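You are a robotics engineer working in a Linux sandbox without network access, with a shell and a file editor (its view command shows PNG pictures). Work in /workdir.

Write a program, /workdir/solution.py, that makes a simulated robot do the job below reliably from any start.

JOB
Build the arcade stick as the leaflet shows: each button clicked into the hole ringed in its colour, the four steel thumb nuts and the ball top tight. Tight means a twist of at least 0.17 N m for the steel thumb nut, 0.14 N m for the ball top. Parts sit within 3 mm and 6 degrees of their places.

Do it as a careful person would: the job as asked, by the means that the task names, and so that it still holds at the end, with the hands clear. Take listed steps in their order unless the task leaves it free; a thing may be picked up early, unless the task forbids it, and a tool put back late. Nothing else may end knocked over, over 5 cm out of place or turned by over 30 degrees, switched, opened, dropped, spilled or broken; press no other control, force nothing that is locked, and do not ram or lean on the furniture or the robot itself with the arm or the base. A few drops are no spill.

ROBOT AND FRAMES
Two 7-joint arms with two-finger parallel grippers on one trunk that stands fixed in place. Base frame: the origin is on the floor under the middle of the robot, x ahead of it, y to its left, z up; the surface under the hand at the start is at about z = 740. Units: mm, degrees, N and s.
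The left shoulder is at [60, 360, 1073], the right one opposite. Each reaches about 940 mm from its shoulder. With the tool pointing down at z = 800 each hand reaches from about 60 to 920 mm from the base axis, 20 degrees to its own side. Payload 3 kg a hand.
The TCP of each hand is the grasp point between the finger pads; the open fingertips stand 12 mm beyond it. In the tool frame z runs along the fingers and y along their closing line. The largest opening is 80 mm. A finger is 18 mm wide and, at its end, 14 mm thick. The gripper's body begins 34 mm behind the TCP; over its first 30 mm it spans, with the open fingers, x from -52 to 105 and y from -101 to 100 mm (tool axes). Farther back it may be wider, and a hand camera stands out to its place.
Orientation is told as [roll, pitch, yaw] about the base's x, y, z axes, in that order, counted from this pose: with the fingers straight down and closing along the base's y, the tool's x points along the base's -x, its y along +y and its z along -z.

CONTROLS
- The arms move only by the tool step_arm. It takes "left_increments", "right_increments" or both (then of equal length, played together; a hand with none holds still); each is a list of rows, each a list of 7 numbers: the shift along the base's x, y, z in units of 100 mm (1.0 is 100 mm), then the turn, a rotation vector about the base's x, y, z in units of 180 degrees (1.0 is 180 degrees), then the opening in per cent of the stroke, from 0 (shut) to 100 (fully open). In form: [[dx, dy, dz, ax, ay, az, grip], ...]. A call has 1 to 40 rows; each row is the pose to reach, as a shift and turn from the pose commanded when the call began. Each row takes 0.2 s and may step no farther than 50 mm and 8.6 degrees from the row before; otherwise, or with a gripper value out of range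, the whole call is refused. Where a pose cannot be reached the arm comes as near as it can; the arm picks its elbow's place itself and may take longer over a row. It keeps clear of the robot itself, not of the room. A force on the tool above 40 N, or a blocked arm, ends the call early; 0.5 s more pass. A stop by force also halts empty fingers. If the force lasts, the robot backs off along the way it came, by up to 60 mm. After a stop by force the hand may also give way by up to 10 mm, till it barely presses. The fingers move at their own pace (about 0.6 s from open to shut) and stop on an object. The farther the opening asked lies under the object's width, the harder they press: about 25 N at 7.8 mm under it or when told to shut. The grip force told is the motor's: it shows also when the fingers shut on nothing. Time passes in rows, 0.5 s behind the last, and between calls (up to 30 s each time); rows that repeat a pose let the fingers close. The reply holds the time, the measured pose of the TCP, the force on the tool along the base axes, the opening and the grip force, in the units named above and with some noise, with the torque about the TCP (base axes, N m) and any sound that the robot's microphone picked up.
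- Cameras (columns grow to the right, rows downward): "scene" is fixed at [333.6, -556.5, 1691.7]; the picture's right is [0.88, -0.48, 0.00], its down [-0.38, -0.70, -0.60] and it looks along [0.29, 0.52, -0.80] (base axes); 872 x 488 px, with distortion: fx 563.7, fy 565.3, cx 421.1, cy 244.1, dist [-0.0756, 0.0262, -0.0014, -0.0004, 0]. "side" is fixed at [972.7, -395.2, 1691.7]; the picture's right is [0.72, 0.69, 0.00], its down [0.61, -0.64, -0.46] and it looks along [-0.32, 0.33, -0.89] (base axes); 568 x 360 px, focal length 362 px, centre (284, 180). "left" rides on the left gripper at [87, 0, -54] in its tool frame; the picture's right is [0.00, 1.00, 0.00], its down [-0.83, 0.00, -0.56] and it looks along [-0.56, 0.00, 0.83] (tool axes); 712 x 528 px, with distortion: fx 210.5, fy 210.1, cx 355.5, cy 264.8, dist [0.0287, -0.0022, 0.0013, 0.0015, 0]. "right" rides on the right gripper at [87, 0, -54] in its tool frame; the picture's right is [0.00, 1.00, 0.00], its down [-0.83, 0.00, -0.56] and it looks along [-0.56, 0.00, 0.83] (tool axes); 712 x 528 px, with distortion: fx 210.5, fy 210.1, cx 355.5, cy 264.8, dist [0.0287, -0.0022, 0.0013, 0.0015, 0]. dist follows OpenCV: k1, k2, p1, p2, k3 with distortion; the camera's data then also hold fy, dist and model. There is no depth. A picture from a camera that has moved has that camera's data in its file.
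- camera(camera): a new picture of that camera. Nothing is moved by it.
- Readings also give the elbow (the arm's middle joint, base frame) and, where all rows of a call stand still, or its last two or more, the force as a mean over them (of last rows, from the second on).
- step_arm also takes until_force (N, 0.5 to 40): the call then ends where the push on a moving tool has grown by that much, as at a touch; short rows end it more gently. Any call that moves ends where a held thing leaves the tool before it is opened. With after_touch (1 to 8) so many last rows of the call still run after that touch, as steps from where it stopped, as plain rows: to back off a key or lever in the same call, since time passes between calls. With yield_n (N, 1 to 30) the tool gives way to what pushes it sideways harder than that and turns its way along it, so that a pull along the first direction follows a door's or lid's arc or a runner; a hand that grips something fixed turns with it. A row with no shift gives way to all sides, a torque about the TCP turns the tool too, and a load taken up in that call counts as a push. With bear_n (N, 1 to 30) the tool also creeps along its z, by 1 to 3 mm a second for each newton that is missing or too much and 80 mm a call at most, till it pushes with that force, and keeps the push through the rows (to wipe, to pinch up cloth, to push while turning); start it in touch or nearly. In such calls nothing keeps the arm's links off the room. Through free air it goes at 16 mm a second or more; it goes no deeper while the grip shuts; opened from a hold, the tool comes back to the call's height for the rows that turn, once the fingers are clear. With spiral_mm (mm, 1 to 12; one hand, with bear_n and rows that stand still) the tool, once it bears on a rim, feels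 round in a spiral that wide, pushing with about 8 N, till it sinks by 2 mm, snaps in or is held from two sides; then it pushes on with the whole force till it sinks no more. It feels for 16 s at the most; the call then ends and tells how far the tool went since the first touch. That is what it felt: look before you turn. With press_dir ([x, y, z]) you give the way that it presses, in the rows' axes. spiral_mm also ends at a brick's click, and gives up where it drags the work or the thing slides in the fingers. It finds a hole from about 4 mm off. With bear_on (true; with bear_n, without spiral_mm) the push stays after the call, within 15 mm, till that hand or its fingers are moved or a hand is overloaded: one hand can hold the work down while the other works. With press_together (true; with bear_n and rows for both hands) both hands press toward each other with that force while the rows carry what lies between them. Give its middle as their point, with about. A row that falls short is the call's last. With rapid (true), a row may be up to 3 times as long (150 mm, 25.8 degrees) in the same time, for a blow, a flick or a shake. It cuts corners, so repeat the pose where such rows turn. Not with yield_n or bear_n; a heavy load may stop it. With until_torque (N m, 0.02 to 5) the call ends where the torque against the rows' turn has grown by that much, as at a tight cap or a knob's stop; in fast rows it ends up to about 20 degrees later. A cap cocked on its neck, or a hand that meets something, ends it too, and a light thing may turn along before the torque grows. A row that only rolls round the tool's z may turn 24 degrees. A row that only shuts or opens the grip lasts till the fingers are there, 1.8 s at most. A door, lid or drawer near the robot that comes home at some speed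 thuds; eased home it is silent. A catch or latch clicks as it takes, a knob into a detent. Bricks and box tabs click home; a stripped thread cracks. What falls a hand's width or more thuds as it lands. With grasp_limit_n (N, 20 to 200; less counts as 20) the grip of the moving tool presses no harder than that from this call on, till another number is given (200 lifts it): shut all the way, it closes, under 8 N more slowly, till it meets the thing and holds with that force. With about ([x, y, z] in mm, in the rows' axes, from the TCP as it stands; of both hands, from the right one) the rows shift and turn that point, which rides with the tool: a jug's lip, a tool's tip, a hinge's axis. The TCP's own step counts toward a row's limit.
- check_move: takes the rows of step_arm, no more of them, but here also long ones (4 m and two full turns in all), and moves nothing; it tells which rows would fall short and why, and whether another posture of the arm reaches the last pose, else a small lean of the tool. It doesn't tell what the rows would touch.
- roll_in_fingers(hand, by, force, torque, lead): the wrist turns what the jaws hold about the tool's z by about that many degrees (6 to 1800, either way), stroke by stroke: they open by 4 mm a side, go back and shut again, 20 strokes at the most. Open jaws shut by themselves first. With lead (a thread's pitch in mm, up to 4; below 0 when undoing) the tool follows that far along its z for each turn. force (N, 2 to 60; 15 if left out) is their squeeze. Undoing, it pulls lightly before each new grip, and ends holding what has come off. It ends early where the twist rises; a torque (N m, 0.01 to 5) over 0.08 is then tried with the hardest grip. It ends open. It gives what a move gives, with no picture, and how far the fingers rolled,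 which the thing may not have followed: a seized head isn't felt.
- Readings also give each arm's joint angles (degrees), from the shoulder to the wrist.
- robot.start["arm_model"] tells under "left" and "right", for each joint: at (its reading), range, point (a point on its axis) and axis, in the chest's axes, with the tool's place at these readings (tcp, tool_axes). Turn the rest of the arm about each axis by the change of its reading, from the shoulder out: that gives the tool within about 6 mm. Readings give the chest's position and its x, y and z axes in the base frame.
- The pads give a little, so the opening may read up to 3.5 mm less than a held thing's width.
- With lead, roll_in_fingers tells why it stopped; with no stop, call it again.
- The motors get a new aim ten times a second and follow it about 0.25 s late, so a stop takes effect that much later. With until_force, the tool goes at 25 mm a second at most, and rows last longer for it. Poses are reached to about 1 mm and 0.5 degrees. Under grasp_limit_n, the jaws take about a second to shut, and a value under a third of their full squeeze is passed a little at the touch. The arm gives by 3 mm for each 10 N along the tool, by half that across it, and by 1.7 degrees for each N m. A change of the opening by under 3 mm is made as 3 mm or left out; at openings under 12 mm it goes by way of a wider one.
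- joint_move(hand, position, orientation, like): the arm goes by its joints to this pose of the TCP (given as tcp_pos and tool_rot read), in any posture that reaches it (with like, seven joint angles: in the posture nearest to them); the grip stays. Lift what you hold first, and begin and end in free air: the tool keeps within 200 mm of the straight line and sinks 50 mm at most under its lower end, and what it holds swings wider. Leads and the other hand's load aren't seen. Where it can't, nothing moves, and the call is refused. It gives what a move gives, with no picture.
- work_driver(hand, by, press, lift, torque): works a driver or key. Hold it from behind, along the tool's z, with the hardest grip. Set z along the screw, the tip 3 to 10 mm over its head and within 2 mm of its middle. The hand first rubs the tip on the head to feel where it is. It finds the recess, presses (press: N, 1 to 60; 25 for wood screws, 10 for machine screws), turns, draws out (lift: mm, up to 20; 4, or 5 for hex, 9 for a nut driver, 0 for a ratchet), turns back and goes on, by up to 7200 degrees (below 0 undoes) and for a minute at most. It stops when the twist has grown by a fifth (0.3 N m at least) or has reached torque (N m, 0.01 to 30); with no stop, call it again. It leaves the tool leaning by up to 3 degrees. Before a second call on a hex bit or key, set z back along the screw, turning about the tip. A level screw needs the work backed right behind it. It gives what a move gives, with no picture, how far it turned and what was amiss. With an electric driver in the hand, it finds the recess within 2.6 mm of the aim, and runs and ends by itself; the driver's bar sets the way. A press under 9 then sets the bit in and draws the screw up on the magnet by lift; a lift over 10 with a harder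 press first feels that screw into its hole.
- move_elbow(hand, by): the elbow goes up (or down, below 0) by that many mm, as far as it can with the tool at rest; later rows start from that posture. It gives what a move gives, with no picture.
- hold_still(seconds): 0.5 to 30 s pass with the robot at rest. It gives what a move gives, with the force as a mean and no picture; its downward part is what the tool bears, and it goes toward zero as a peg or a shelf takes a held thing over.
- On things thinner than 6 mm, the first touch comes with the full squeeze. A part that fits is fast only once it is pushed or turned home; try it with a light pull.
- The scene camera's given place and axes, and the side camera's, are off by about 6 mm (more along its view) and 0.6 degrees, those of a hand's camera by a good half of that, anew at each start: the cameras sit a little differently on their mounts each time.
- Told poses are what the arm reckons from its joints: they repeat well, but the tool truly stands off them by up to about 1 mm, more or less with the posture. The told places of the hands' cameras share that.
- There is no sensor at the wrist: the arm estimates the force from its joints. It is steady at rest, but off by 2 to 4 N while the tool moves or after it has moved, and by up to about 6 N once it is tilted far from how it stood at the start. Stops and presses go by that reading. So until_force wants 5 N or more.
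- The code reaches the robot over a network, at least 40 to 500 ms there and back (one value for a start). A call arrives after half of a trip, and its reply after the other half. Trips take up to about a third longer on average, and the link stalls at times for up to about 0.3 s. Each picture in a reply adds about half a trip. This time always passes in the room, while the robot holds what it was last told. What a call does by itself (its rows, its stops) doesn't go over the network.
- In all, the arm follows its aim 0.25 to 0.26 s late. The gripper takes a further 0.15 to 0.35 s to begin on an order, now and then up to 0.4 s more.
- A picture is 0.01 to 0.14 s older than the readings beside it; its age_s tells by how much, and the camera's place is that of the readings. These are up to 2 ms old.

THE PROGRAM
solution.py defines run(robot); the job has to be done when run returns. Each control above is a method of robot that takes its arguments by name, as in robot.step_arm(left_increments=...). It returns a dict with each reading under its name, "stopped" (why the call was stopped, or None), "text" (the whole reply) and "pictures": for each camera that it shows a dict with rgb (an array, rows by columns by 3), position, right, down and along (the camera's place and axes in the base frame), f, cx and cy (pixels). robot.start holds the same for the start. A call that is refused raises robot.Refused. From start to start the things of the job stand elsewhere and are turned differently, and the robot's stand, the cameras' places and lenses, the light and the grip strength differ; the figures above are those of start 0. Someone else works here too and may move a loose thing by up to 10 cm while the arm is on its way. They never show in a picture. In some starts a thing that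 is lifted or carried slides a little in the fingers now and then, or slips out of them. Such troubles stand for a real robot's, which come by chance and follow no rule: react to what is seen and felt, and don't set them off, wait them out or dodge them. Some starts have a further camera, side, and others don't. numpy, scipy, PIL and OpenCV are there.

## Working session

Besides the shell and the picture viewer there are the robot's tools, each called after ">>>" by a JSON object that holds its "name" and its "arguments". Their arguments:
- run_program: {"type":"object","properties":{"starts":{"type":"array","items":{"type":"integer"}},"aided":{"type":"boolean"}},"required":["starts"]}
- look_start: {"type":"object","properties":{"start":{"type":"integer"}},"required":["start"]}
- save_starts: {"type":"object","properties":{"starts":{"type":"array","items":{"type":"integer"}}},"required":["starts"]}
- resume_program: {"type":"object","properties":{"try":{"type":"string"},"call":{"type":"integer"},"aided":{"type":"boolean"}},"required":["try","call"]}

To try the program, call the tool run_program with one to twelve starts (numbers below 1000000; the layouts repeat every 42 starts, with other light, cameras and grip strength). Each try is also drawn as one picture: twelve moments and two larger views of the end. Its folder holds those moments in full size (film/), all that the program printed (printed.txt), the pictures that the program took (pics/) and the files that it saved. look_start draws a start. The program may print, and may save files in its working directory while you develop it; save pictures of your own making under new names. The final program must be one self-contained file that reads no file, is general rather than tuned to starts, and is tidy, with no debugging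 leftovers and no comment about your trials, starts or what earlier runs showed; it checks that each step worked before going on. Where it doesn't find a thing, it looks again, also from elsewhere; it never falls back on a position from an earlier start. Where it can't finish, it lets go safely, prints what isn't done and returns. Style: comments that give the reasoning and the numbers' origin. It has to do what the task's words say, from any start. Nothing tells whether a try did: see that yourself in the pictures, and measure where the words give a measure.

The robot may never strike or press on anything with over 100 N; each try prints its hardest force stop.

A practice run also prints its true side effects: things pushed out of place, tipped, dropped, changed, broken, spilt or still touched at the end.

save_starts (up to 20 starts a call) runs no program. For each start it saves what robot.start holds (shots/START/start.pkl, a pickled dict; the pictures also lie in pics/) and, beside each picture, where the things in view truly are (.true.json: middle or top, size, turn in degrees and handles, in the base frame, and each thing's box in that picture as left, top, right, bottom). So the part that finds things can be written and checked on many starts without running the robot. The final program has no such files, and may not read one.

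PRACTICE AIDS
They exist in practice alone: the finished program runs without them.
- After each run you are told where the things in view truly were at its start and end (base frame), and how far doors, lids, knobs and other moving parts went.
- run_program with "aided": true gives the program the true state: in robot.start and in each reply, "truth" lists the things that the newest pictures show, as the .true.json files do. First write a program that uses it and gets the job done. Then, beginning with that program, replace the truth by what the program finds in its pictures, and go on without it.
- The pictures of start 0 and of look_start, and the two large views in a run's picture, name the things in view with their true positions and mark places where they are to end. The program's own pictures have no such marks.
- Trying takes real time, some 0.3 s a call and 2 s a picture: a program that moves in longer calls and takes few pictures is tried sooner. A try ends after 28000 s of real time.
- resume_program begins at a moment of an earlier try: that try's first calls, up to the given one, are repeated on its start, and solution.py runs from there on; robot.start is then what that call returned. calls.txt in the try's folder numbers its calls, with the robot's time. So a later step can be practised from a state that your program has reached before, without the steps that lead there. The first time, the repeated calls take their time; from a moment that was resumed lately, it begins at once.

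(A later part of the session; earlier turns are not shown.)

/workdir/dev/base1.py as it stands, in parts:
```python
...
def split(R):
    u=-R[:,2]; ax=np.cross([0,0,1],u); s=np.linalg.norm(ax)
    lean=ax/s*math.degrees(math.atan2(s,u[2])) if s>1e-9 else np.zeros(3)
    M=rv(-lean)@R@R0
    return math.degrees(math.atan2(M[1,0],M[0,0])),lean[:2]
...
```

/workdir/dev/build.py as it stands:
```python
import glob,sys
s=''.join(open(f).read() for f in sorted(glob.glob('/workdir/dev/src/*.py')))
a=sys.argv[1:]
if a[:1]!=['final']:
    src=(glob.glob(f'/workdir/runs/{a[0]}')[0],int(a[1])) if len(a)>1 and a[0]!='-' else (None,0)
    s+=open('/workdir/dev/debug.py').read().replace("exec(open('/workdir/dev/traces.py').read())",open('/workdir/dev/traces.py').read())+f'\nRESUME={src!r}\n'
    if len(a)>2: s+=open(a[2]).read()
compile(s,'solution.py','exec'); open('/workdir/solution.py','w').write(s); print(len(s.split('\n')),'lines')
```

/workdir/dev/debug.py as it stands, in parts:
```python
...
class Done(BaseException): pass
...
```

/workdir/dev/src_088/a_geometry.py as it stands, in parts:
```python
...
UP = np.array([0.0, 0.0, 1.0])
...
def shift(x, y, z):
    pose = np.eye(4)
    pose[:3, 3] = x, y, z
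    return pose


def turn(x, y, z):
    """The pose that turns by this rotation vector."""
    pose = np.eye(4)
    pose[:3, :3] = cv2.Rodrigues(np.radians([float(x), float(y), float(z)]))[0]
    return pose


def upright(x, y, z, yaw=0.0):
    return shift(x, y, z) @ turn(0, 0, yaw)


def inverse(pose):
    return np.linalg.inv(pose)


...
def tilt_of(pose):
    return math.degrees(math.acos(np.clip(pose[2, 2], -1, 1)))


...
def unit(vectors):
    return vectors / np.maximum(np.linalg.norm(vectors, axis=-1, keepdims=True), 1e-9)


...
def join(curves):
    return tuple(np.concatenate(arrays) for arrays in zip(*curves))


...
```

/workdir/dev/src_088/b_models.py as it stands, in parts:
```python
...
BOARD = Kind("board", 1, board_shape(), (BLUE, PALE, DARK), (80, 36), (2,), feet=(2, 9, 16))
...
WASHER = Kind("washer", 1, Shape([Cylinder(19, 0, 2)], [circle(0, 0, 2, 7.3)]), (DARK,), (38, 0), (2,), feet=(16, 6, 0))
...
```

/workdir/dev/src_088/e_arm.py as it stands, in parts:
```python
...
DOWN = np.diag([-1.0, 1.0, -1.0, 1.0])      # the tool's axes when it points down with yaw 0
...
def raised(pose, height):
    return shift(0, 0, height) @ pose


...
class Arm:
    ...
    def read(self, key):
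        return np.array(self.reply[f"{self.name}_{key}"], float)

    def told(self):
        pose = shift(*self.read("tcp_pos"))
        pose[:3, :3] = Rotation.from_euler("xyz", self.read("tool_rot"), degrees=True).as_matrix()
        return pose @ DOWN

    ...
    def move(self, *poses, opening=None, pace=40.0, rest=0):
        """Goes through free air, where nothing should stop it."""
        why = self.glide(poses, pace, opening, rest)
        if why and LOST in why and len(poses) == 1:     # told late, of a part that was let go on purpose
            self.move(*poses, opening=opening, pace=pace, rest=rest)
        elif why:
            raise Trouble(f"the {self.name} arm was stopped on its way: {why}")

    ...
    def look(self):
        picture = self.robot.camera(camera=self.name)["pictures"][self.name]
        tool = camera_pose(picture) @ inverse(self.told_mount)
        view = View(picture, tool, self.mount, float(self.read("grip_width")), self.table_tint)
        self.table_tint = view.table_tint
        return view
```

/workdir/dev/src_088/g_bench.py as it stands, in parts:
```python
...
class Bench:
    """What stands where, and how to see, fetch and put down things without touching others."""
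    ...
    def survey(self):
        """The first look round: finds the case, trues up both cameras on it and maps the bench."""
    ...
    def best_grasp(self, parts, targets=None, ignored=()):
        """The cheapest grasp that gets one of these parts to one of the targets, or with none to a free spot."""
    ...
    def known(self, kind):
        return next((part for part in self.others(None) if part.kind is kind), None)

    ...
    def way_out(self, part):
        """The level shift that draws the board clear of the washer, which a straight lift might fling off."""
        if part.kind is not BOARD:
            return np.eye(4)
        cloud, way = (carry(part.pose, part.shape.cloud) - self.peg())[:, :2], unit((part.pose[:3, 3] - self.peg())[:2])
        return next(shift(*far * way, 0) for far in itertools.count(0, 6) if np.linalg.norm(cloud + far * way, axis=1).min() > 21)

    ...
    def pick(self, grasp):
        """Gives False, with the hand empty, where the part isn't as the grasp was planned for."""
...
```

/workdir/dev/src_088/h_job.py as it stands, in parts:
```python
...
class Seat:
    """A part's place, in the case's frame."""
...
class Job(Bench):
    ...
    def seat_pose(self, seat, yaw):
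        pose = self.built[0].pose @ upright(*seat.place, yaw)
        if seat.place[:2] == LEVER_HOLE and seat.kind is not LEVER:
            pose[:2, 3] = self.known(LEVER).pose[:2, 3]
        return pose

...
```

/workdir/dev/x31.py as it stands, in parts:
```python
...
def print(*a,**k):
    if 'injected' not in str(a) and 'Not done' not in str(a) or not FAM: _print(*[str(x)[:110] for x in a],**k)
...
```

View /workdir/pics/m.png

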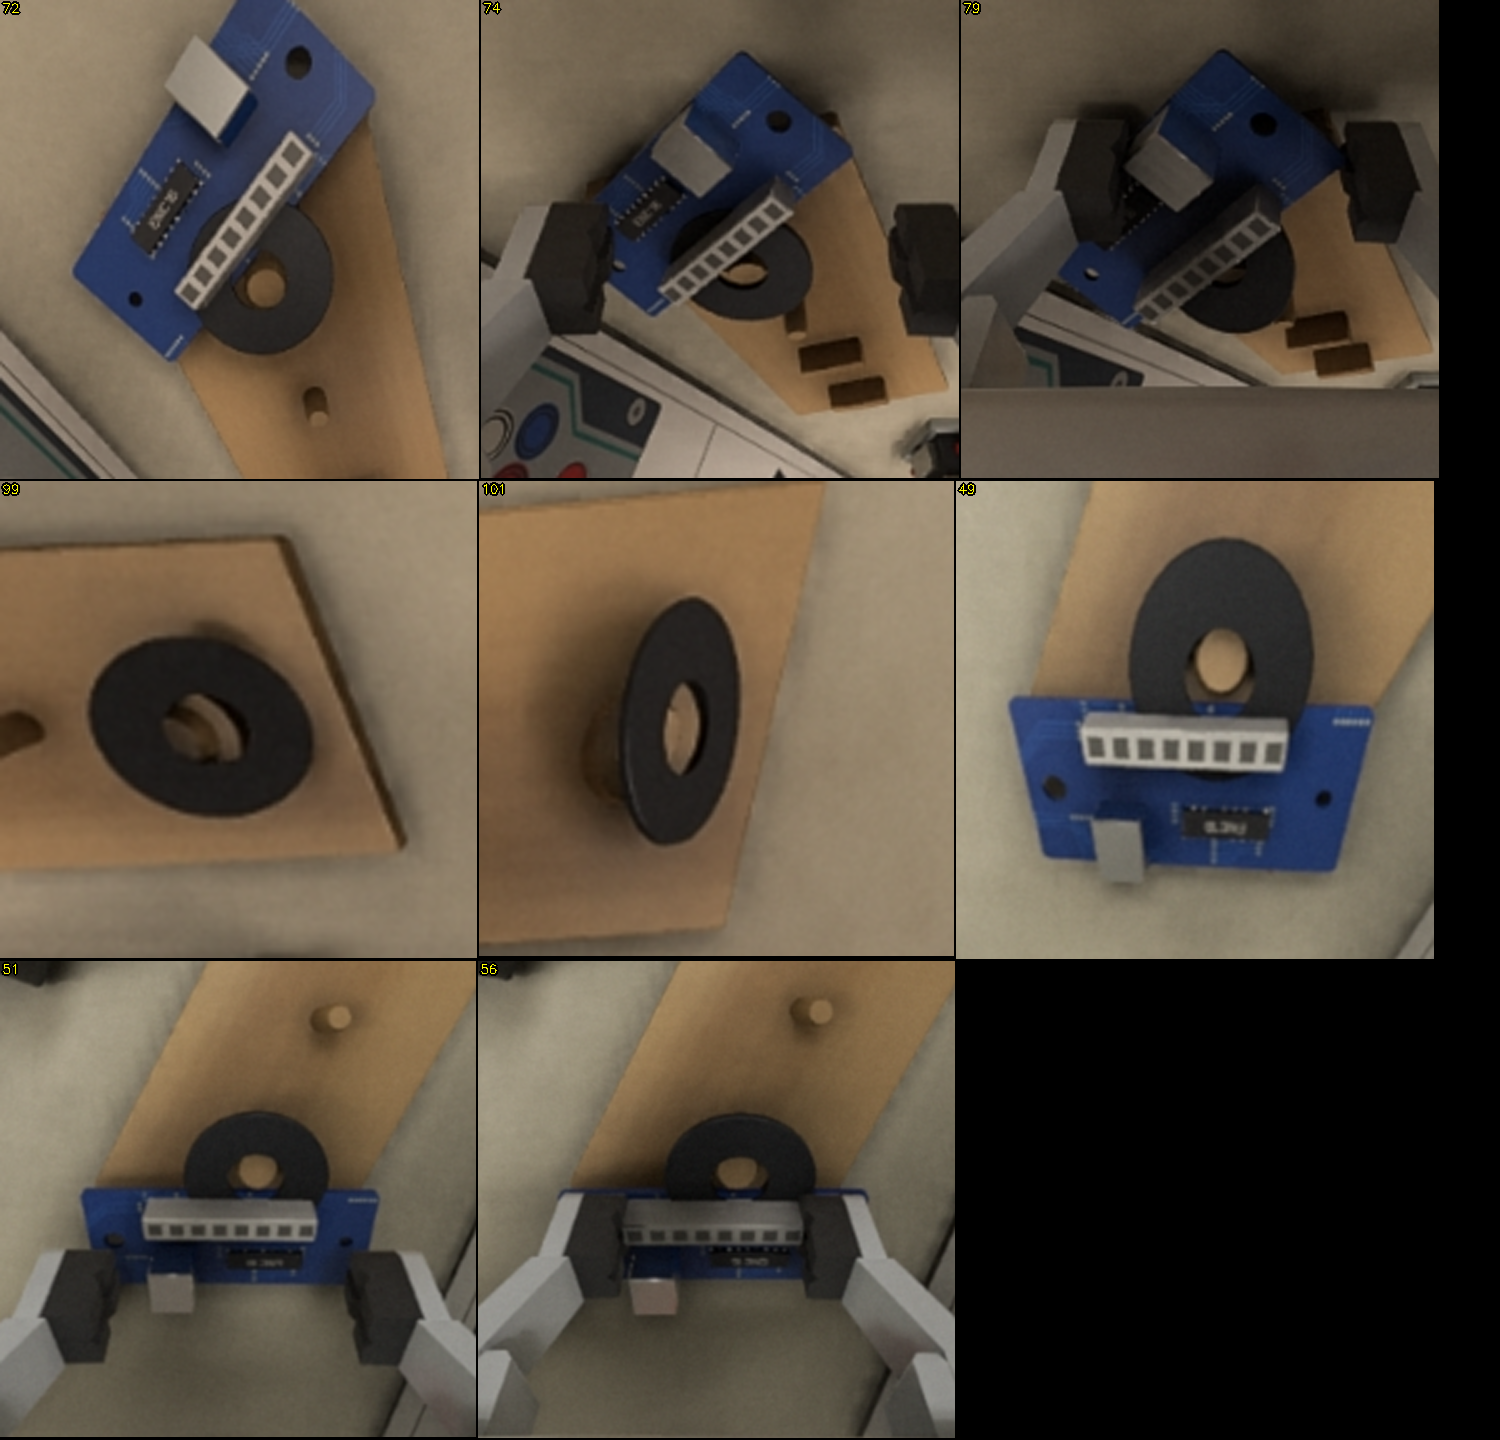

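```bash
cd /workdir/dev; sed -n '/^RESUME=/,$p' ../runs/071_start6010/solution.py | head -30; cat traces.py | head -50
```

```text
RESUME=('/workdir/runs/069_start6010', 56)

def TR(r):
    t=r.get('truth') or []; t=t['things'] if isinstance(t,dict) else t
    return ' '.join(f"{x['name'][:3]}{[round(c) for c in x['centre']]}t{x['tilt']}y{x['yaw']:.0f}" for x in t if 'centre' in x and any(w in x['name'] for w in ('board','washer','tray','rest')))
def rep(arm,tag):
    print(tag,pp(arm.told()),arm.read('contact_force'),arm.read('grip_width'),TR(arm.reply))
def exp(s,arm,*a):
  try:
    tray=s.known(TRAY); other=next(x for x in s.arms if x is not arm)
    mine=np.concatenate([carry(arm.pose,b.filling(6)) for b in HAND])
    for lean in ():
        tool=tray.pose@upright(66.5,0,19.5,180)@turn(0,-lean,0)@DOWN; print(lean,round(other.overreach(tool)),round(room(tool,36,mine),1),round(room(tool,36,skyline([p for p in s.others(tray)])),1))
    tool=tray.pose@upright(66.5,0,19.5,180)@turn(0,-15,0)@DOWN
    s.route(other,raised(tray.pose@shift(60,0,0)@inverse(tray.pose)@tool,100),36)
    other.move(raised(tool,30),pace=20); other.touch(tool,pace=2); print(other.grip(0))
    W=s.known(WASHER).pose; B=arm.told()@arm.held.pose; print(pp(W),pp(B),carry(inverse(B),W[:3,3]))
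    lev=turn(*unit(np.cross(B[:3,2],UP))*tilt_of(B)); c=W[:3,3]
    arm.move(shift(c[0],c[1]-2,757)@lev@shift(*-c)@arm.pose,pace=1,rest=2); rep(arm,'level')
    first=arm.pose; way=unit(((arm.told()@arm.held.pose)[:3,3]-s.peg())[:2])
    for d in (4,8,12,16,20,24,28,34):
        arm.move(shift(*d*way,0)@first,pace=1,rest=2); rep(arm,f'out{d}')
    arm.look()
    arm.move(raised(arm.pose,25),pace=4,rest=3); arm.look(); rep(arm,f'up')
  except Trouble as e: print(e); rep(arm,'end')
  raise Done('exp')
Bench.fit_held=exp
trace(Bench,'survey',lambda r,s:'case '+pp(s.built[0].pose)+' mounts '+' '.join(str(a.mount[:3,3])+str(rotvec_of(a.mount@inverse(a.told_mount))) for a in s.arms))
trace(Bench,'take_stock',lambda r,s,*a:'; '.join(f'{p.kind.name[:6]} {p.pose[0,3]:.0f},{p.pose[1,3]:.0f} {p.score:.2f}' for p in s.loose)+' MISSING '+str([k.name for k in KINDS if k.count>sum(p.kind is k for p in s.loose+s.built+s.fixtures)]))
trace(Bench,'best_grasp',lambda g,s,parts,targets=None,ignored=():f'{parts[0].kind.name} mounting={bool(targets)} '+(f'{g.arm.name} cost {g.cost:.1f} w{g.width:.1f} at {pp(g.part.pose@g.hold)} to {pp(g.target@g.hold)}' if g else 'none'))
trace(Bench,'follow',lambda r,s,p,v,reach:pp(p.pose)+f' {LAST[0].score:.2f} e{LAST[0].edges:.2f} {r}')
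LAST=[None]
_ex=examine
def examine(*a,**k):
    LAST[0]=_ex(*a,**k); return LAST[0]
trace(Bench,'pick',lambda r,s,g:f'{g.arm.held.pose[:3,3]} {rotvec_of(g.arm.held.pose@DOWN)} w{g.arm.read("grip_width")} f{g.arm.read("finger_force")}' if r else 'False')
trace(Job,'check_held',lambda r,s,a,*x,**k:f'{a.held.pose[:3,3]} {rotvec_of(a.held.pose@DOWN)} w{a.read("grip_width")}')
trace(Job,'locate',lambda r,s,*a,**k:pp(s.built[0].pose))
trace(Job,'locate_shaft',lambda r,s,*a,**k:str(carry(inverse(s.built[0].pose),s.known(LEVER).pose[:3,3])))
trace(Arm,'touch',lambda r,a,*x,**k:f'left {r:.1f} {pp(a.told())} F{a.read("contact_force")} {"stop" if a.reply["stopped"] else ""} '+' '.join(l for l in a.reply['text'].split('\n') if 'heard' in l))
for _n in ('mount','lower','click','screw','put_down'): trace(Job if hasattr(Job,_n) and _n in Job.__dict__ else Bench,_n,lambda r,*a,**k:'ok')
trace(Job,'recover',lambda r,s:'done')
trace(Job,'read_rings',lambda r,s:str([k.name[:3] for k in s.rings.values()]))
trace(Arm,'can_follow',lambda r,a,p:'' if r else 'NO '+TAPE.log[-1][2]['text'][:120])
trace(Arm,'lift_elbow',lambda r,a:str(a.read('joint angles').round()) if TAPE.log[-1][0]=='move_elbow' else '')

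trace(Arm,'feels_twist',lambda r,a,*t:f'{r} '+str([x for x in a.reply['text'].split('\n') if x.startswith(('fingers r','strokes'))]))
trace(Job,'start_thread',lambda r,s,a,seat,home,*far:f'{far} {(a.told()-home)[:3,3]} F{a.read("contact_force")} '+str([x[-22:] for x in a.reply['text'].split('\n') if 'first touch' in x]))

trace(Arm,'unwind',lambda r,a:str(a.read('joint angles').round()))
trace(Bench,'search',lambda r,a,*x:'done')
_fh=find_hole
def find_hole(b,v):
    r=_fh(b,v); say('hole',None if r is None else (round(tilt_of(r)),r[:3,2]),carry(b.pose,BALL_MIDDLE*UP)); return r
def _loud(name):
    f=getattr(Job,name)
    def g(*a,**k):
        try: return f(*a,**k)
        except Trouble: raise
        except Exception: say('CRASH',traceback.format_exc()); print('CRASH in',name); raise
    setattr(Job,name,g)
for _n in ('mount','recover','stand_ball','survey','read_rings'): _loud(_n)

_vf=Bench.verify
def verify(s,F):
    g,l=len(s.ghosts),len(s.loose); _vf(s,F); d=lambda p:f'{p.middle.round()}t{tilt_of(p.pose):.0f} s{p.score:.2f} L{p.likeness:.2f}'
    say('verify',F[0].kind.name+' first '+d(F[0]) if F else 'nothing','NO',*map(d,s.ghosts[g:]),'YES',*map(d,s.loose[l:]))
Bench.verify=verify
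```

```bash
cd /workdir/dev; cat > x60.py <<'EOF'

def TR(r):
    t=r.get('truth') or []; t=t['things'] if isinstance(t,dict) else t
    return ' '.join(f"{x['name'][:3]}{[round(c) for c in x['centre']]}t{x['tilt']}y{x['yaw']:.0f}" for x in t if 'centre' in x and any(w in x['name'] for w in ('board','washer')))
def rep(arm,tag):
    print(tag,arm.read('contact_force'),arm.read('grip_width'),TR(arm.reply))
V=int(os.getcwd().split('start')[-1])//42
Bench.is_wedged=lambda s,p:False
def exp(s):
    s.survey()
    b=s.known(BOARD); seat=Seat(BOARD,(45,-5,14),6,yaws=(0,))
    g=s.best_grasp([b],[s.seat_pose(seat,0)])
    if V in (1,7):
        B=upright(747.1,-71.4,749.8,-158.3); tool=shift(723.3,-83.1,760.4)@turn(2.2,0,0); 
        tool=shift(723.3,-83.1,760.4); tool[:3,:3]=Rotation.from_euler('xyz',[2.2,-4.9,61.3],degrees=True).as_matrix(); tool=tool@DOWN
        g=dataclasses.replace(g,hold=inverse(b.pose)@shift(*(b.pose-B)[:2,3],0)@tool,width=46.4,opening=56,mounts=False)
    way=s.way_out(b); Bench.way_out=lambda s,p:np.eye(4)
    arm=g.arm; print(V,s.pick(g),arm.name); arm.look(); rep(arm,'picked')
    W=s.known(WASHER).pose; B=arm.told()@arm.held.pose; c=W[:3,3]
    out=unit(way[:3,3]); along=B[:3,0]*[1,1,0]
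    if V in (2,3,4):
        lev=turn(*unit(np.cross(B[:3,2],UP))*tilt_of(B)*(0.4 if V==2 else 1))
        arm.move(shift(c[0],c[1]-1,758)@lev@shift(*-c)@arm.pose,pace=1,rest=2); rep(arm,'level')
    first=arm.pose
    if V in (5,6):
        for a in (10,20,-20,20,-20,0):
            arm.move(shift(*out*(2+abs(a)/10))@shift(*c)@turn(0,0,a*(1 if V==5 else -1))@shift(*-c)@raised(first,-1),pace=3,rest=2); rep(arm,f'turn{a}')
    for d in (6,12,18,26):
        w={3:along+0.2*out,4:-along+0.2*out}.get(V,out)
        arm.move(shift(*d*w)@raised(first,0 if V in (1,2,3,4,7) else -1.5),pace=2.5,rest=2); rep(arm,f'out{d}')
    arm.move(raised(arm.pose,25),pace=6,rest=3); arm.look(); rep(arm,'up')
    raise Done('exp')
Job.build=exp
EOF
python3 build.py - 0 x60.py
```

```text
2334 lines
```

>>> {"name": "run_program", "arguments": {"starts": [4,46,88,130,172,214,256,298], "aided": true}}

```text
start 4: the program ran to its end; ended at 123 s after 70 calls; force stops 0; side effects: as encoder is still touched; as washer is still touched; picture: runs/089_start4/film.png
truly, at the start (base frame, mm): lever unit middle [743.0, 206.0, 780.0], turned 146.0 degrees; encoder board middle [747.0, -74.0, 756.0], turned -159.0 degrees; shaft sleeve middle [513.0, -171.0, 757.0], turned 85.0 degrees; dust washer middle [745.0, -50.0, 760.0], turned -98.0 degrees; control panel middle [643.0, 378.0, 768.0], turned -8.0 degrees; steel thumb nut middle [434.0, -147.0, 746.0], turned 116.0 degrees; steel thumb nut middle [361.0, -121.0, 746.0], turned 143.0 degrees; steel thumb nut middle [625.0, -319.0, 746.0], turned 21.0 degrees; steel thumb nut middle [577.0, -302.0, 746.0], turned -159.0 degrees; red arcade button middle [673.0, -159.0, 755.0], turned 107.0 degrees; yellow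 arcade button middle [406.0, 27.0, 755.0], turned -38.0 degrees; blue arcade button middle [603.0, -148.0, 755.0], turned -77.0 degrees; white arcade button middle [788.0, -242.0, 755.0], turned 159.0 degrees; blue arcade button middle [474.0, -267.0, 755.0], turned -100.0 degrees; white arcade button middle [639.0, -64.0, 755.0], turned -89.0 degrees; red arcade button middle [774.0, -174.0, 755.0], turned -27.0 degrees
truly, at the end (base frame, mm): lever unit middle [743.0, 206.0, 780.0], turned 146.0 degrees; encoder board middle [749.0, -100.0, 779.0], turned -159.0 degrees; shaft sleeve middle [513.0, -171.0, 757.0], turned 85.0 degrees; dust washer middle [747.0, -76.0, 783.0], turned -98.0 degrees; control panel middle [643.0, 378.0, 768.0], turned -8.0 degrees; steel thumb nut middle [434.0, -147.0, 746.0], turned 116.0 degrees; steel thumb nut middle [361.0, -121.0, 746.0], turned 143.0 degrees; steel thumb nut middle [625.0, -319.0, 746.0], turned 21.0 degrees; steel thumb nut middle [577.0, -302.0, 746.0], turned -159.0 degrees; red arcade button middle [673.0, -159.0, 755.0], turned 107.0 degrees; yellow arcade button middle [406.0, 27.0, 755.0], turned -38.0 degrees; blue arcade button middle [603.0, -148.0, 755.0], turned -77.0 degrees; white arcade button middle [788.0, -242.0, 755.0], turned 159.0 degrees; blue arcade button middle [474.0, -267.0, 755.0], turned -100.0 degrees; white arcade button middle [639.0, -64.0, 755.0], turned -89.0 degrees; red arcade button middle [774.0, -174.0, 755.0], turned -27.0 degrees
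0 True right
picked [-0.4 -1.1 -0.3] 43.3 enc[747, -74, 756]t21y-159 dus[744, -51, 760]t20y-98
out6 [ 0.2 -1.2  2. ] 43.3 enc[747, -80, 756]t22y-159 dus[745, -57, 760]t20y-98
out12 [-0.2  1.1  3.3] 43.3 enc[748, -85, 756]t22y-159 dus[745, -62, 760]t20y-98
out18 [-1.5  2.   3.6] 43.3 enc[748, -91, 756]t21y-159 dus[746, -67, 760]t20y-98
out26 [-1.5  0.9  2.6] 43.3 enc[749, -99, 755]t21y-159 dus[747, -76, 760]t20y-98
up [-0.7 -2.7 -1.3] 43.3 enc[749, -100, 779]t21y-159 dus[747, -76, 784]t20y-98
calls 71 real 115 cpu 26

start 46: the program ran to its end; ended at 108 s after 51 calls; force stops 0; side effects: none; picture: runs/089_start46/film.png
truly, at the start (base frame, mm): lever unit middle [743.0, 206.0, 780.0], turned 146.0 degrees; encoder board middle [747.0, -74.0, 756.0], turned -159.0 degrees; shaft sleeve middle [513.0, -171.0, 757.0], turned 85.0 degrees; dust washer middle [745.0, -51.0, 760.0], turned -98.0 degrees; control panel middle [643.0, 378.0, 768.0], turned -8.0 degrees; steel thumb nut middle [434.0, -147.0, 746.0], turned 116.0 degrees; steel thumb nut middle [361.0, -122.0, 746.0], turned 143.0 degrees; steel thumb nut middle [625.0, -320.0, 746.0], turned 21.0 degrees; steel thumb nut middle [577.0, -302.0, 746.0], turned -159.0 degrees; red arcade button middle [673.0, -159.0, 755.0], turned 107.0 degrees; yellow arcade button middle [406.0, 27.0, 755.0], turned -38.0 degrees; blue arcade button middle [603.0, -148.0, 755.0], turned -77.0 degrees; white arcade button middle [788.0, -242.0, 755.0], turned 159.0 degrees; blue arcade button middle [473.0, -267.0, 755.0], turned -100.0 degrees; white arcade button middle [639.0, -64.0, 755.0], turned -89.0 degrees; red arcade button middle [774.0, -174.0, 755.0], turned -27.0 degrees
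truly, at the end (base frame, mm): lever unit middle [743.0, 206.0, 780.0], turned 146.0 degrees; encoder board middle [747.0, -74.0, 756.0], turned -159.0 degrees; shaft sleeve middle [513.0, -171.0, 757.0], turned 85.0 degrees; dust washer middle [745.0, -51.0, 760.0], turned -98.0 degrees; control panel middle [643.0, 378.0, 768.0], turned -8.0 degrees; steel thumb nut middle [434.0, -147.0, 746.0], turned 116.0 degrees; steel thumb nut middle [361.0, -122.0, 746.0], turned 143.0 degrees; steel thumb nut middle [625.0, -320.0, 746.0], turned 21.0 degrees; steel thumb nut middle [577.0, -302.0, 746.0], turned -159.0 degrees; red arcade button middle [673.0, -159.0, 755.0], turned 107.0 degrees; yellow arcade button middle [406.0, 27.0, 755.0], turned -38.0 degrees; blue arcade button middle [603.0, -148.0, 755.0], turned -77.0 degrees; white arcade button middle [788.0, -242.0, 755.0], turned 159.0 degrees; blue arcade button middle [473.0, -267.0, 755.0], turned -100.0 degrees; white arcade button middle [639.0, -64.0, 755.0], turned -89.0 degrees; red arcade button middle [774.0, -174.0, 755.0], turned -27.0 degrees
Stopped: replace() should be called on dataclass instances.
Not done, still to be set in: 1 x panel, 1 x board, 1 x lever, 2 x red button, 2 x yellow button, 2 x blue button, 2 x white button, 2 x black button, 1 x ball top, 4 x thumb nut, 1 x sleeve, 1 x washer.
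calls 52 real 106 cpu 26

start 88: the program ran to its end; ended at 131 s after 69 calls; force stops 0; side effects: as encoder is still touched; picture: runs/089_start88/film.png
truly, at the start (base frame, mm): lever unit middle [743.0, 206.0, 780.0], turned 146.0 degrees; encoder board middle [747.0, -74.0, 756.0], turned -159.0 degrees; shaft sleeve middle [513.0, -171.0, 757.0], turned 85.0 degrees; dust washer middle [745.0, -50.0, 760.0], turned -98.0 degrees; control panel middle [643.0, 378.0, 768.0], turned -8.0 degrees; steel thumb nut middle [434.0, -147.0, 746.0], turned 116.0 degrees; steel thumb nut middle [361.0, -121.0, 746.0], turned 143.0 degrees; steel thumb nut middle [625.0, -319.0, 746.0], turned 21.0 degrees; steel thumb nut middle [577.0, -302.0, 746.0], turned -159.0 degrees; red arcade button middle [673.0, -159.0, 755.0], turned 107.0 degrees; yellow arcade button middle [406.0, 27.0, 755.0], turned -38.0 degrees; blue arcade button middle [603.0, -148.0, 755.0], turned -77.0 degrees; white arcade button middle [788.0, -242.0, 755.0], turned 159.0 degrees; blue arcade button middle [474.0, -267.0, 755.0], turned -100.0 degrees; white arcade button middle [639.0, -64.0, 755.0], turned -89.0 degrees; red arcade button middle [774.0, -174.0, 755.0], turned -27.0 degrees
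truly, at the end (base frame, mm): lever unit middle [743.0, 206.0, 780.0], turned 146.0 degrees; encoder board middle [748.0, -102.0, 782.0], turned -158.0 degrees; shaft sleeve middle [513.0, -171.0, 757.0], turned 85.0 degrees; dust washer middle [746.0, -78.0, 783.0], turned -96.0 degrees; control panel middle [643.0, 378.0, 768.0], turned -8.0 degrees; steel thumb nut middle [434.0, -147.0, 746.0], turned 116.0 degrees; steel thumb nut middle [361.0, -121.0, 746.0], turned 143.0 degrees; steel thumb nut middle [625.0, -319.0, 746.0], turned 21.0 degrees; steel thumb nut middle [577.0, -302.0, 746.0], turned -159.0 degrees; red arcade button middle [673.0, -159.0, 755.0], turned 107.0 degrees; yellow arcade button middle [406.0, 27.0, 755.0], turned -38.0 degrees; blue arcade button middle [603.0, -148.0, 755.0], turned -77.0 degrees; white arcade button middle [788.0, -242.0, 755.0], turned 159.0 degrees; blue arcade button middle [474.0, -267.0, 755.0], turned -100.0 degrees; white arcade button middle [639.0, -64.0, 755.0], turned -89.0 degrees; red arcade button middle [774.0, -174.0, 755.0], turned -27.0 degrees
2 True right
picked [-1.9 -0.9 -0.3] 43.2 enc[746, -74, 756]t21y-159 dus[744, -51, 760]t17y-98
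level [-0.8  0.2  2. ] 43.2 enc[746, -75, 759]t12y-158 dus[744, -51, 758]t8y-97
out6 [0.3 0.8 0.8] 43.2 enc[747, -81, 759]t12y-159 dus[744, -57, 758]t8y-97
out12 [-0.6  2.1  0.9] 43.2 enc[748, -88, 759]t12y-159 dus[745, -63, 758]t9y-97
out18 [0.  2.9 1.7] 43.2 enc[748, -93, 758]t12y-158 dus[745, -69, 758]t8y-97
out26 [-0.3  2.5  3.4] 43.2 enc[749, -102, 758]t12y-159 dus[746, -78, 758]t8y-97
up [ 0.3  1.4 -3.6] 43.2 enc[748, -102, 781]t12y-158 dus[746, -78, 783]t13y-96
calls 70 real 116 cpu 26

start 130: the program ran to its end; ended at 129 s after 70 calls; force stops 0; side effects: as encoder is still touched; as washer is still touched; picture: runs/089_start130/film.png
truly, at the start (base frame, mm): lever unit middle [743.0, 206.0, 780.0], turned 146.0 degrees; encoder board middle [747.0, -74.0, 756.0], turned -159.0 degrees; shaft sleeve middle [513.0, -171.0, 757.0], turned 85.0 degrees; dust washer middle [745.0, -50.0, 760.0], turned -98.0 degrees; control panel middle [643.0, 378.0, 768.0], turned -8.0 degrees; steel thumb nut middle [434.0, -147.0, 746.0], turned 116.0 degrees; steel thumb nut middle [361.0, -121.0, 746.0], turned 143.0 degrees; steel thumb nut middle [625.0, -319.0, 746.0], turned 21.0 degrees; steel thumb nut middle [577.0, -302.0, 746.0], turned -159.0 degrees; red arcade button middle [673.0, -159.0, 755.0], turned 107.0 degrees; yellow arcade button middle [406.0, 27.0, 755.0], turned -38.0 degrees; blue arcade button middle [603.0, -148.0, 755.0], turned -77.0 degrees; white arcade button middle [788.0, -242.0, 755.0], turned 159.0 degrees; blue arcade button middle [474.0, -267.0, 755.0], turned -100.0 degrees; white arcade button middle [639.0, -64.0, 755.0], turned -89.0 degrees; red arcade button middle [774.0, -174.0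, 755.0], turned -27.0 degrees
truly, at the end (base frame, mm): lever unit middle [743.0, 206.0, 780.0], turned 146.0 degrees; encoder board middle [723.0, -89.0, 789.0], turned -158.0 degrees; shaft sleeve middle [513.0, -171.0, 757.0], turned 85.0 degrees; dust washer middle [720.0, -64.0, 784.0], turned -95.0 degrees; control panel middle [643.0, 378.0, 768.0], turned -8.0 degrees; steel thumb nut middle [434.0, -147.0, 746.0], turned 116.0 degrees; steel thumb nut middle [361.0, -121.0, 746.0], turned 143.0 degrees; steel thumb nut middle [625.0, -319.0, 746.0], turned 21.0 degrees; steel thumb nut middle [577.0, -302.0, 746.0], turned -159.0 degrees; red arcade button middle [673.0, -159.0, 755.0], turned 107.0 degrees; yellow arcade button middle [406.0, 27.0, 755.0], turned -38.0 degrees; blue arcade button middle [603.0, -148.0, 755.0], turned -77.0 degrees; white arcade button middle [788.0, -242.0, 755.0], turned 159.0 degrees; blue arcade button middle [474.0, -267.0, 755.0], turned -100.0 degrees; white arcade button middle [639.0, -64.0, 755.0], turned -89.0 degrees; red arcade button middle [774.0, -174.0, 755.0], turned -27.0 degrees
3 True right
picked [ 0.2 -0.4  2.9] 42.8 enc[746, -74, 756]t21y-159 dus[744, -51, 760]t17y-97
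level [-0.3 -1.5  0.9] 42.8 enc[747, -74, 764]t1y-158 dus[744, -51, 759]t5y-97
out6 [ 0.5 -1.   1.7] 42.8 enc[741, -77, 764]t1y-158 dus[739, -54, 758]t4y-97
out12 [0.4 0.  0.9] 42.8 enc[736, -81, 764]t1y-158 dus[733, -57, 758]t5y-97
out18 [ 0.6 -0.2 -0.1] 42.8 enc[730, -84, 764]t1y-158 dus[728, -60, 759]t4y-97
out26 [ 0.7 -0.3  1.1] 42.8 enc[723, -88, 764]t2y-158 dus[720, -64, 759]t2y-96
up [-0.4 -1.9  0.3] 42.8 enc[723, -89, 789]t2y-158 dus[720, -64, 784]t2y-96
calls 71 real 114 cpu 26

start 172: the program ran to its end; ended at 34 s after 18 calls; force stops 0; side effects: none; picture: runs/089_start172/film.png
truly, at the start (base frame, mm): lever unit middle [743.0, 206.0, 780.0], turned 146.0 degrees; encoder board middle [747.0, -74.0, 756.0], turned -159.0 degrees; shaft sleeve middle [513.0, -171.0, 757.0], turned 85.0 degrees; dust washer middle [745.0, -50.0, 760.0], turned -98.0 degrees; control panel middle [643.0, 378.0, 768.0], turned -8.0 degrees; steel thumb nut middle [434.0, -147.0, 746.0], turned 116.0 degrees; steel thumb nut middle [361.0, -121.0, 746.0], turned 143.0 degrees; steel thumb nut middle [625.0, -319.0, 746.0], turned 21.0 degrees; steel thumb nut middle [577.0, -302.0, 746.0], turned -159.0 degrees; red arcade button middle [673.0, -159.0, 755.0], turned 107.0 degrees; yellow arcade button middle [406.0, 27.0, 755.0], turned -38.0 degrees; blue arcade button middle [603.0, -148.0, 755.0], turned -77.0 degrees; white arcade button middle [788.0, -242.0, 755.0], turned 159.0 degrees; blue arcade button middle [474.0, -267.0, 755.0], turned -100.0 degrees; white arcade button middle [639.0, -64.0, 755.0], turned -89.0 degrees; red arcade button middle [774.0, -174.0, 755.0], turned -27.0 degrees
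truly, at the end (base frame, mm): lever unit middle [743.0, 206.0, 780.0], turned 146.0 degrees; encoder board middle [747.0, -74.0, 756.0], turned -159.0 degrees; shaft sleeve middle [513.0, -171.0, 757.0], turned 85.0 degrees; dust washer middle [745.0, -50.0, 760.0], turned -98.0 degrees; control panel middle [643.0, 378.0, 768.0], turned -8.0 degrees; steel thumb nut middle [434.0, -147.0, 746.0], turned 116.0 degrees; steel thumb nut middle [361.0, -121.0, 746.0], turned 143.0 degrees; steel thumb nut middle [625.0, -319.0, 746.0], turned 21.0 degrees; steel thumb nut middle [577.0, -302.0, 746.0], turned -159.0 degrees; red arcade button middle [673.0, -159.0, 755.0], turned 107.0 degrees; yellow arcade button middle [406.0, 27.0, 755.0], turned -38.0 degrees; blue arcade button middle [603.0, -148.0, 755.0], turned -77.0 degrees; white arcade button middle [788.0, -242.0, 755.0], turned 159.0 degrees; blue arcade button middle [474.0, -267.0, 755.0], turned -100.0 degrees; white arcade button middle [639.0, -64.0, 755.0], turned -89.0 degrees; red arcade button middle [774.0, -174.0, 755.0], turned -27.0 degrees
Stopped: no case is to be seen.
Not done, still to be set in: 1 x panel, 1 x board, 1 x lever, 2 x red button, 2 x yellow button, 2 x blue button, 2 x white button, 2 x black button, 1 x ball top, 4 x thumb nut, 1 x sleeve, 1 x washer.
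calls 19 real 20 cpu 6

start 214: the program ran to its end; ended at 103 s after 51 calls; force stops 0; side effects: none; picture: runs/089_start214/film.png
truly, at the start (base frame, mm): lever unit middle [743.0, 206.0, 780.0], turned 146.0 degrees; encoder board middle [747.0, -74.0, 756.0], turned -159.0 degrees; shaft sleeve middle [513.0, -171.0, 757.0], turned 85.0 degrees; dust washer middle [745.0, -51.0, 760.0], turned -98.0 degrees; control panel middle [643.0, 378.0, 768.0], turned -8.0 degrees; steel thumb nut middle [434.0, -147.0, 746.0], turned 116.0 degrees; steel thumb nut middle [361.0, -122.0, 746.0], turned 143.0 degrees; steel thumb nut middle [625.0, -320.0, 746.0], turned 21.0 degrees; steel thumb nut middle [577.0, -302.0, 746.0], turned -159.0 degrees; red arcade button middle [673.0, -159.0, 755.0], turned 107.0 degrees; yellow arcade button middle [406.0, 27.0, 755.0], turned -38.0 degrees; blue arcade button middle [603.0, -148.0, 755.0], turned -77.0 degrees; white arcade button middle [788.0, -242.0, 755.0], turned 159.0 degrees; blue arcade button middle [473.0, -267.0, 755.0], turned -100.0 degrees; white arcade button middle [639.0, -64.0, 755.0], turned -89.0 degrees; red arcade button middle [774.0, -174.0, 755.0], turned -27.0 degrees
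truly, at the end (base frame, mm): lever unit middle [743.0, 206.0, 780.0], turned 146.0 degrees; encoder board middle [747.0, -74.0, 756.0], turned -159.0 degrees; shaft sleeve middle [513.0, -171.0, 757.0], turned 85.0 degrees; dust washer middle [745.0, -51.0, 760.0], turned -98.0 degrees; control panel middle [643.0, 378.0, 768.0], turned -8.0 degrees; steel thumb nut middle [434.0, -147.0, 746.0], turned 116.0 degrees; steel thumb nut middle [361.0, -122.0, 746.0], turned 143.0 degrees; steel thumb nut middle [625.0, -320.0, 746.0], turned 21.0 degrees; steel thumb nut middle [577.0, -302.0, 746.0], turned -159.0 degrees; red arcade button middle [673.0, -159.0, 755.0], turned 107.0 degrees; yellow arcade button middle [406.0, 27.0, 755.0], turned -38.0 degrees; blue arcade button middle [603.0, -148.0, 755.0], turned -77.0 degrees; white arcade button middle [788.0, -242.0, 755.0], turned 159.0 degrees; blue arcade button middle [473.0, -267.0, 755.0], turned -100.0 degrees; white arcade button middle [639.0, -64.0, 755.0], turned -89.0 degrees; red arcade button middle [774.0, -174.0, 755.0], turned -27.0 degrees
Stopped: 'NoneType' object has no attribute 'arm'.
Not done, still to be set in: 1 x panel, 1 x board, 1 x lever, 2 x red button, 2 x yellow button, 2 x blue button, 2 x white button, 2 x black button, 1 x ball top, 4 x thumb nut, 1 x sleeve, 1 x washer.
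calls 52 real 104 cpu 26

start 256: the program ran to its end; ended at 142 s after 76 calls; force stops 0; side effects: as encoder is still touched; picture: runs/089_start256/film.png
truly, at the start (base frame, mm): lever unit middle [743.0, 206.0, 780.0], turned 146.0 degrees; encoder board middle [747.0, -74.0, 756.0], turned -159.0 degrees; shaft sleeve middle [513.0, -171.0, 757.0], turned 85.0 degrees; dust washer middle [745.0, -50.0, 760.0], turned -98.0 degrees; control panel middle [643.0, 378.0, 768.0], turned -8.0 degrees; steel thumb nut middle [434.0, -147.0, 746.0], turned 116.0 degrees; steel thumb nut middle [361.0, -121.0, 746.0], turned 143.0 degrees; steel thumb nut middle [625.0, -319.0, 746.0], turned 21.0 degrees; steel thumb nut middle [577.0, -302.0, 746.0], turned -159.0 degrees; red arcade button middle [673.0, -159.0, 755.0], turned 107.0 degrees; yellow arcade button middle [406.0, 27.0, 755.0], turned -38.0 degrees; blue arcade button middle [603.0, -148.0, 755.0], turned -77.0 degrees; white arcade button middle [788.0, -242.0, 755.0], turned 159.0 degrees; blue arcade button middle [474.0, -267.0, 755.0], turned -100.0 degrees; white arcade button middle [639.0, -64.0, 755.0], turned -89.0 degrees; red arcade button middle [774.0, -174.0, 755.0], turned -27.0 degrees
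truly, at the end (base frame, mm): lever unit middle [743.0, 206.0, 780.0], turned 146.0 degrees; encoder board middle [749.0, -100.0, 780.0], turned -159.0 degrees; shaft sleeve middle [513.0, -171.0, 757.0], turned 85.0 degrees; dust washer middle [748.0, -47.0, 758.0], turned -97.0 degrees; control panel middle [643.0, 378.0, 768.0], turned -8.0 degrees; steel thumb nut middle [434.0, -147.0, 746.0], turned 116.0 degrees; steel thumb nut middle [361.0, -121.0, 746.0], turned 143.0 degrees; steel thumb nut middle [625.0, -319.0, 746.0], turned 21.0 degrees; steel thumb nut middle [577.0, -302.0, 746.0], turned -159.0 degrees; red arcade button middle [673.0, -159.0, 755.0], turned 107.0 degrees; yellow arcade button middle [406.0, 27.0, 755.0], turned -38.0 degrees; blue arcade button middle [603.0, -148.0, 755.0], turned -77.0 degrees; white arcade button middle [788.0, -242.0, 755.0], turned 159.0 degrees; blue arcade button middle [474.0, -267.0, 755.0], turned -100.0 degrees; white arcade button middle [639.0, -64.0, 755.0], turned -89.0 degrees; red arcade button middle [774.0, -174.0, 755.0], turned -27.0 degrees
6 True right
picked [ 2.4 -3.   0.3] 43.0 enc[747, -74, 756]t22y-159 dus[745, -52, 758]t38y-106
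turn10 [ 2.3 -0.4  3.3] 43.0 enc[743, -77, 756]t22y-169 dus[745, -52, 758]t37y-105
turn20 [ 1.4 -4.2  3.3] 43.0 enc[739, -78, 756]t22y-179 dus[745, -52, 758]t38y-106
turn-20 [-0.2 -0.3  1.7] 42.7 enc[755, -76, 756]t21y-139 dus[748, -48, 758]t37y-98
turn20 [ 0.9 -2.3  0. ] 43.0 enc[739, -77, 756]t21y-179 dus[748, -48, 758]t38y-98
turn-20 [-1.1 -2.8  0.5] 43.0 enc[755, -76, 756]t21y-139 dus[748, -47, 758]t37y-97
turn0 [ 1.5 -0.9 -2.1] 43.0 enc[747, -76, 755]t21y-159 dus[748, -47, 758]t37y-97
out6 [0.9 0.3 1.2] 43.0 enc[747, -79, 755]t20y-159 dus[748, -47, 758]t37y-97
out12 [1.  1.1 1.1] 43.0 enc[748, -86, 755]t20y-159 dus[748, -47, 758]t37y-97
out18 [1.1 0.6 1.8] 43.0 enc[748, -91, 755]t20y-159 dus[748, -47, 758]t37y-97
out26 [ 0.5 -1.2 -1.3] 43.0 enc[749, -100, 755]t20y-159 dus[748, -47, 758]t37y-97
up [ 2.4  0.3 -2.7] 43.0 enc[749, -100, 780]t21y-159 dus[748, -47, 758]t37y-97
calls 77 real 117 cpu 25

start 298: the program ran to its end; ended at 126 s after 67 calls; force stops 0; side effects: as encoder is still touched; picture: runs/089_start298/film.png
truly, at the start (base frame, mm): lever unit middle [743.0, 206.0, 780.0], turned 146.0 degrees; encoder board middle [747.0, -74.0, 756.0], turned -159.0 degrees; shaft sleeve middle [513.0, -171.0, 757.0], turned 85.0 degrees; dust washer middle [745.0, -50.0, 760.0], turned -98.0 degrees; control panel middle [643.0, 378.0, 768.0], turned -8.0 degrees; steel thumb nut middle [434.0, -147.0, 746.0], turned 116.0 degrees; steel thumb nut middle [361.0, -121.0, 746.0], turned 143.0 degrees; steel thumb nut middle [625.0, -319.0, 746.0], turned 21.0 degrees; steel thumb nut middle [577.0, -302.0, 746.0], turned -159.0 degrees; red arcade button middle [673.0, -159.0, 755.0], turned 107.0 degrees; yellow arcade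 button middle [406.0, 27.0, 755.0], turned -38.0 degrees; blue arcade button middle [603.0, -148.0, 755.0], turned -77.0 degrees; white arcade button middle [788.0, -242.0, 755.0], turned 159.0 degrees; blue arcade button middle [474.0, -267.0, 755.0], turned -100.0 degrees; white arcade button middle [639.0, -64.0, 755.0], turned -89.0 degrees; red arcade button middle [774.0, -174.0, 755.0], turned -27.0 degrees
truly, at the end (base frame, mm): lever unit middle [743.0, 206.0, 780.0], turned 146.0 degrees; encoder board middle [749.0, -100.0, 782.0], turned -159.0 degrees; shaft sleeve middle [513.0, -171.0, 757.0], turned 85.0 degrees; dust washer middle [746.0, -54.0, 758.0], turned -106.0 degrees; control panel middle [643.0, 378.0, 768.0], turned -8.0 degrees; steel thumb nut middle [434.0, -147.0, 746.0], turned 116.0 degrees; steel thumb nut middle [361.0, -121.0, 746.0], turned 143.0 degrees; steel thumb nut middle [625.0, -319.0, 746.0], turned 21.0 degrees; steel thumb nut middle [577.0, -302.0, 746.0], turned -159.0 degrees; red arcade button middle [673.0, -159.0, 755.0], turned 107.0 degrees; yellow arcade button middle [406.0, 27.0, 755.0], turned -38.0 degrees; blue arcade button middle [603.0, -148.0, 755.0], turned -77.0 degrees; white arcade button middle [788.0, -242.0, 755.0], turned 159.0 degrees; blue arcade button middle [474.0, -267.0, 755.0], turned -100.0 degrees; white arcade button middle [639.0, -64.0, 755.0], turned -89.0 degrees; red arcade button middle [774.0, -174.0, 755.0], turned -27.0 degrees
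7 True right
picked [ 0.7 -1.1  0.7] 45.9 enc[747, -74, 757]t23y-159 dus[746, -54, 758]t37y-106
out6 [-0.1 -0.2 -0.5] 45.9 enc[747, -80, 757]t23y-159 dus[746, -54, 758]t37y-106
out12 [ 0.   0.4 -1.2] 45.9 enc[748, -86, 757]t23y-159 dus[746, -54, 758]t37y-106
out18 [-0.2 -0.4 -1.2] 45.9 enc[748, -92, 757]t23y-159 dus[746, -54, 758]t37y-106
out26 [ 0.3 -0.1 -0.5] 45.9 enc[749, -101, 757]t23y-159 dus[746, -54, 758]t37y-106
up [ 1.2 -0.3 -1. ] 45.9 enc[749, -100, 782]t23y-159 dus[746, -54, 758]t37y-106
calls 68 real 113 cpu 27
```

```bash
cd /workdir/dev; ls ../runs/089_start172/pics; python3 - <<'EOF'
import cv2,glob,numpy as np
fs=sorted(glob.glob('/workdir/runs/089_start172/pics/*_right.png'))
ims=[cv2.resize(cv2.imread(f),None,fx=0.7,fy=0.7) for f in fs][-6:]
cv2.imwrite('/workdir/pics/m.png',np.vstack([np.hstack(ims[:3]),np.hstack(ims[3:])]))
EOF
cat t16.py | head -30
```

```text
000_left.json
000_left.png
000_right.json
000_right.png
000_scene.json
000_scene.png
000_side.json
000_side.png
006_right.json
006_right.png
010_right.json
010_right.png
013_right.json
013_right.png
015_right.json
015_right.png
018_right.json
018_right.png
020_right.json
020_right.png
from t4 import *
import re
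def mount_from_trace(run,h):
    t=[l for l in open(glob.glob('/workdir/runs/'+run)[0]+'/trace.txt') if ' survey case' in l][0]
    v=[np.array(x.split(),float) for x in re.findall(r'\[([^\]]*)\]',t)]
    return v[0:2] if h=='right' else v[2:4]
def view_at(run,call):
    for i,h,f,tint in all_views(run):
        if i==call:
            tint[h]=np.zeros(2); v=f(); p,r=mount_from_trace(run,h); M=inverse(v.tool)@v.camera; M=turn(*r)@M; M[:3,3]=p; v.mount_at(M); return v
if __name__=='__main__':
  for run,c in (('039_start6',123),('039_start6',126),('039_start5',117),('039_start5',120),('039_start8',101),('039_start8',104),('039_start2',148)):
    v=view_at(run,c).from_tool(); P0=shift(-3.95,3.51,3.61)@turn(0,0,58)@DOWN
    R=[]
    for ry in range(-8,9,2):
        for z in (0,3,6):
            p,s=fit(PANEL.shape,shift(0,0,z)@turn(0,ry,0)@P0,[v],(2,1,2,1,2,2),8)
            R.append((s,ry,z,p))
    R.sort(key=lambda r:-r[0]); s,ry,z,p=R[0]; print(run,c,round(s,2),p[:3,3],rotvec_of(p@inverse(P0)),sum(r[0]>s-0.05 for r in R),[ (r[1],r[2]) for r in R if r[0]>s-0.05])
```

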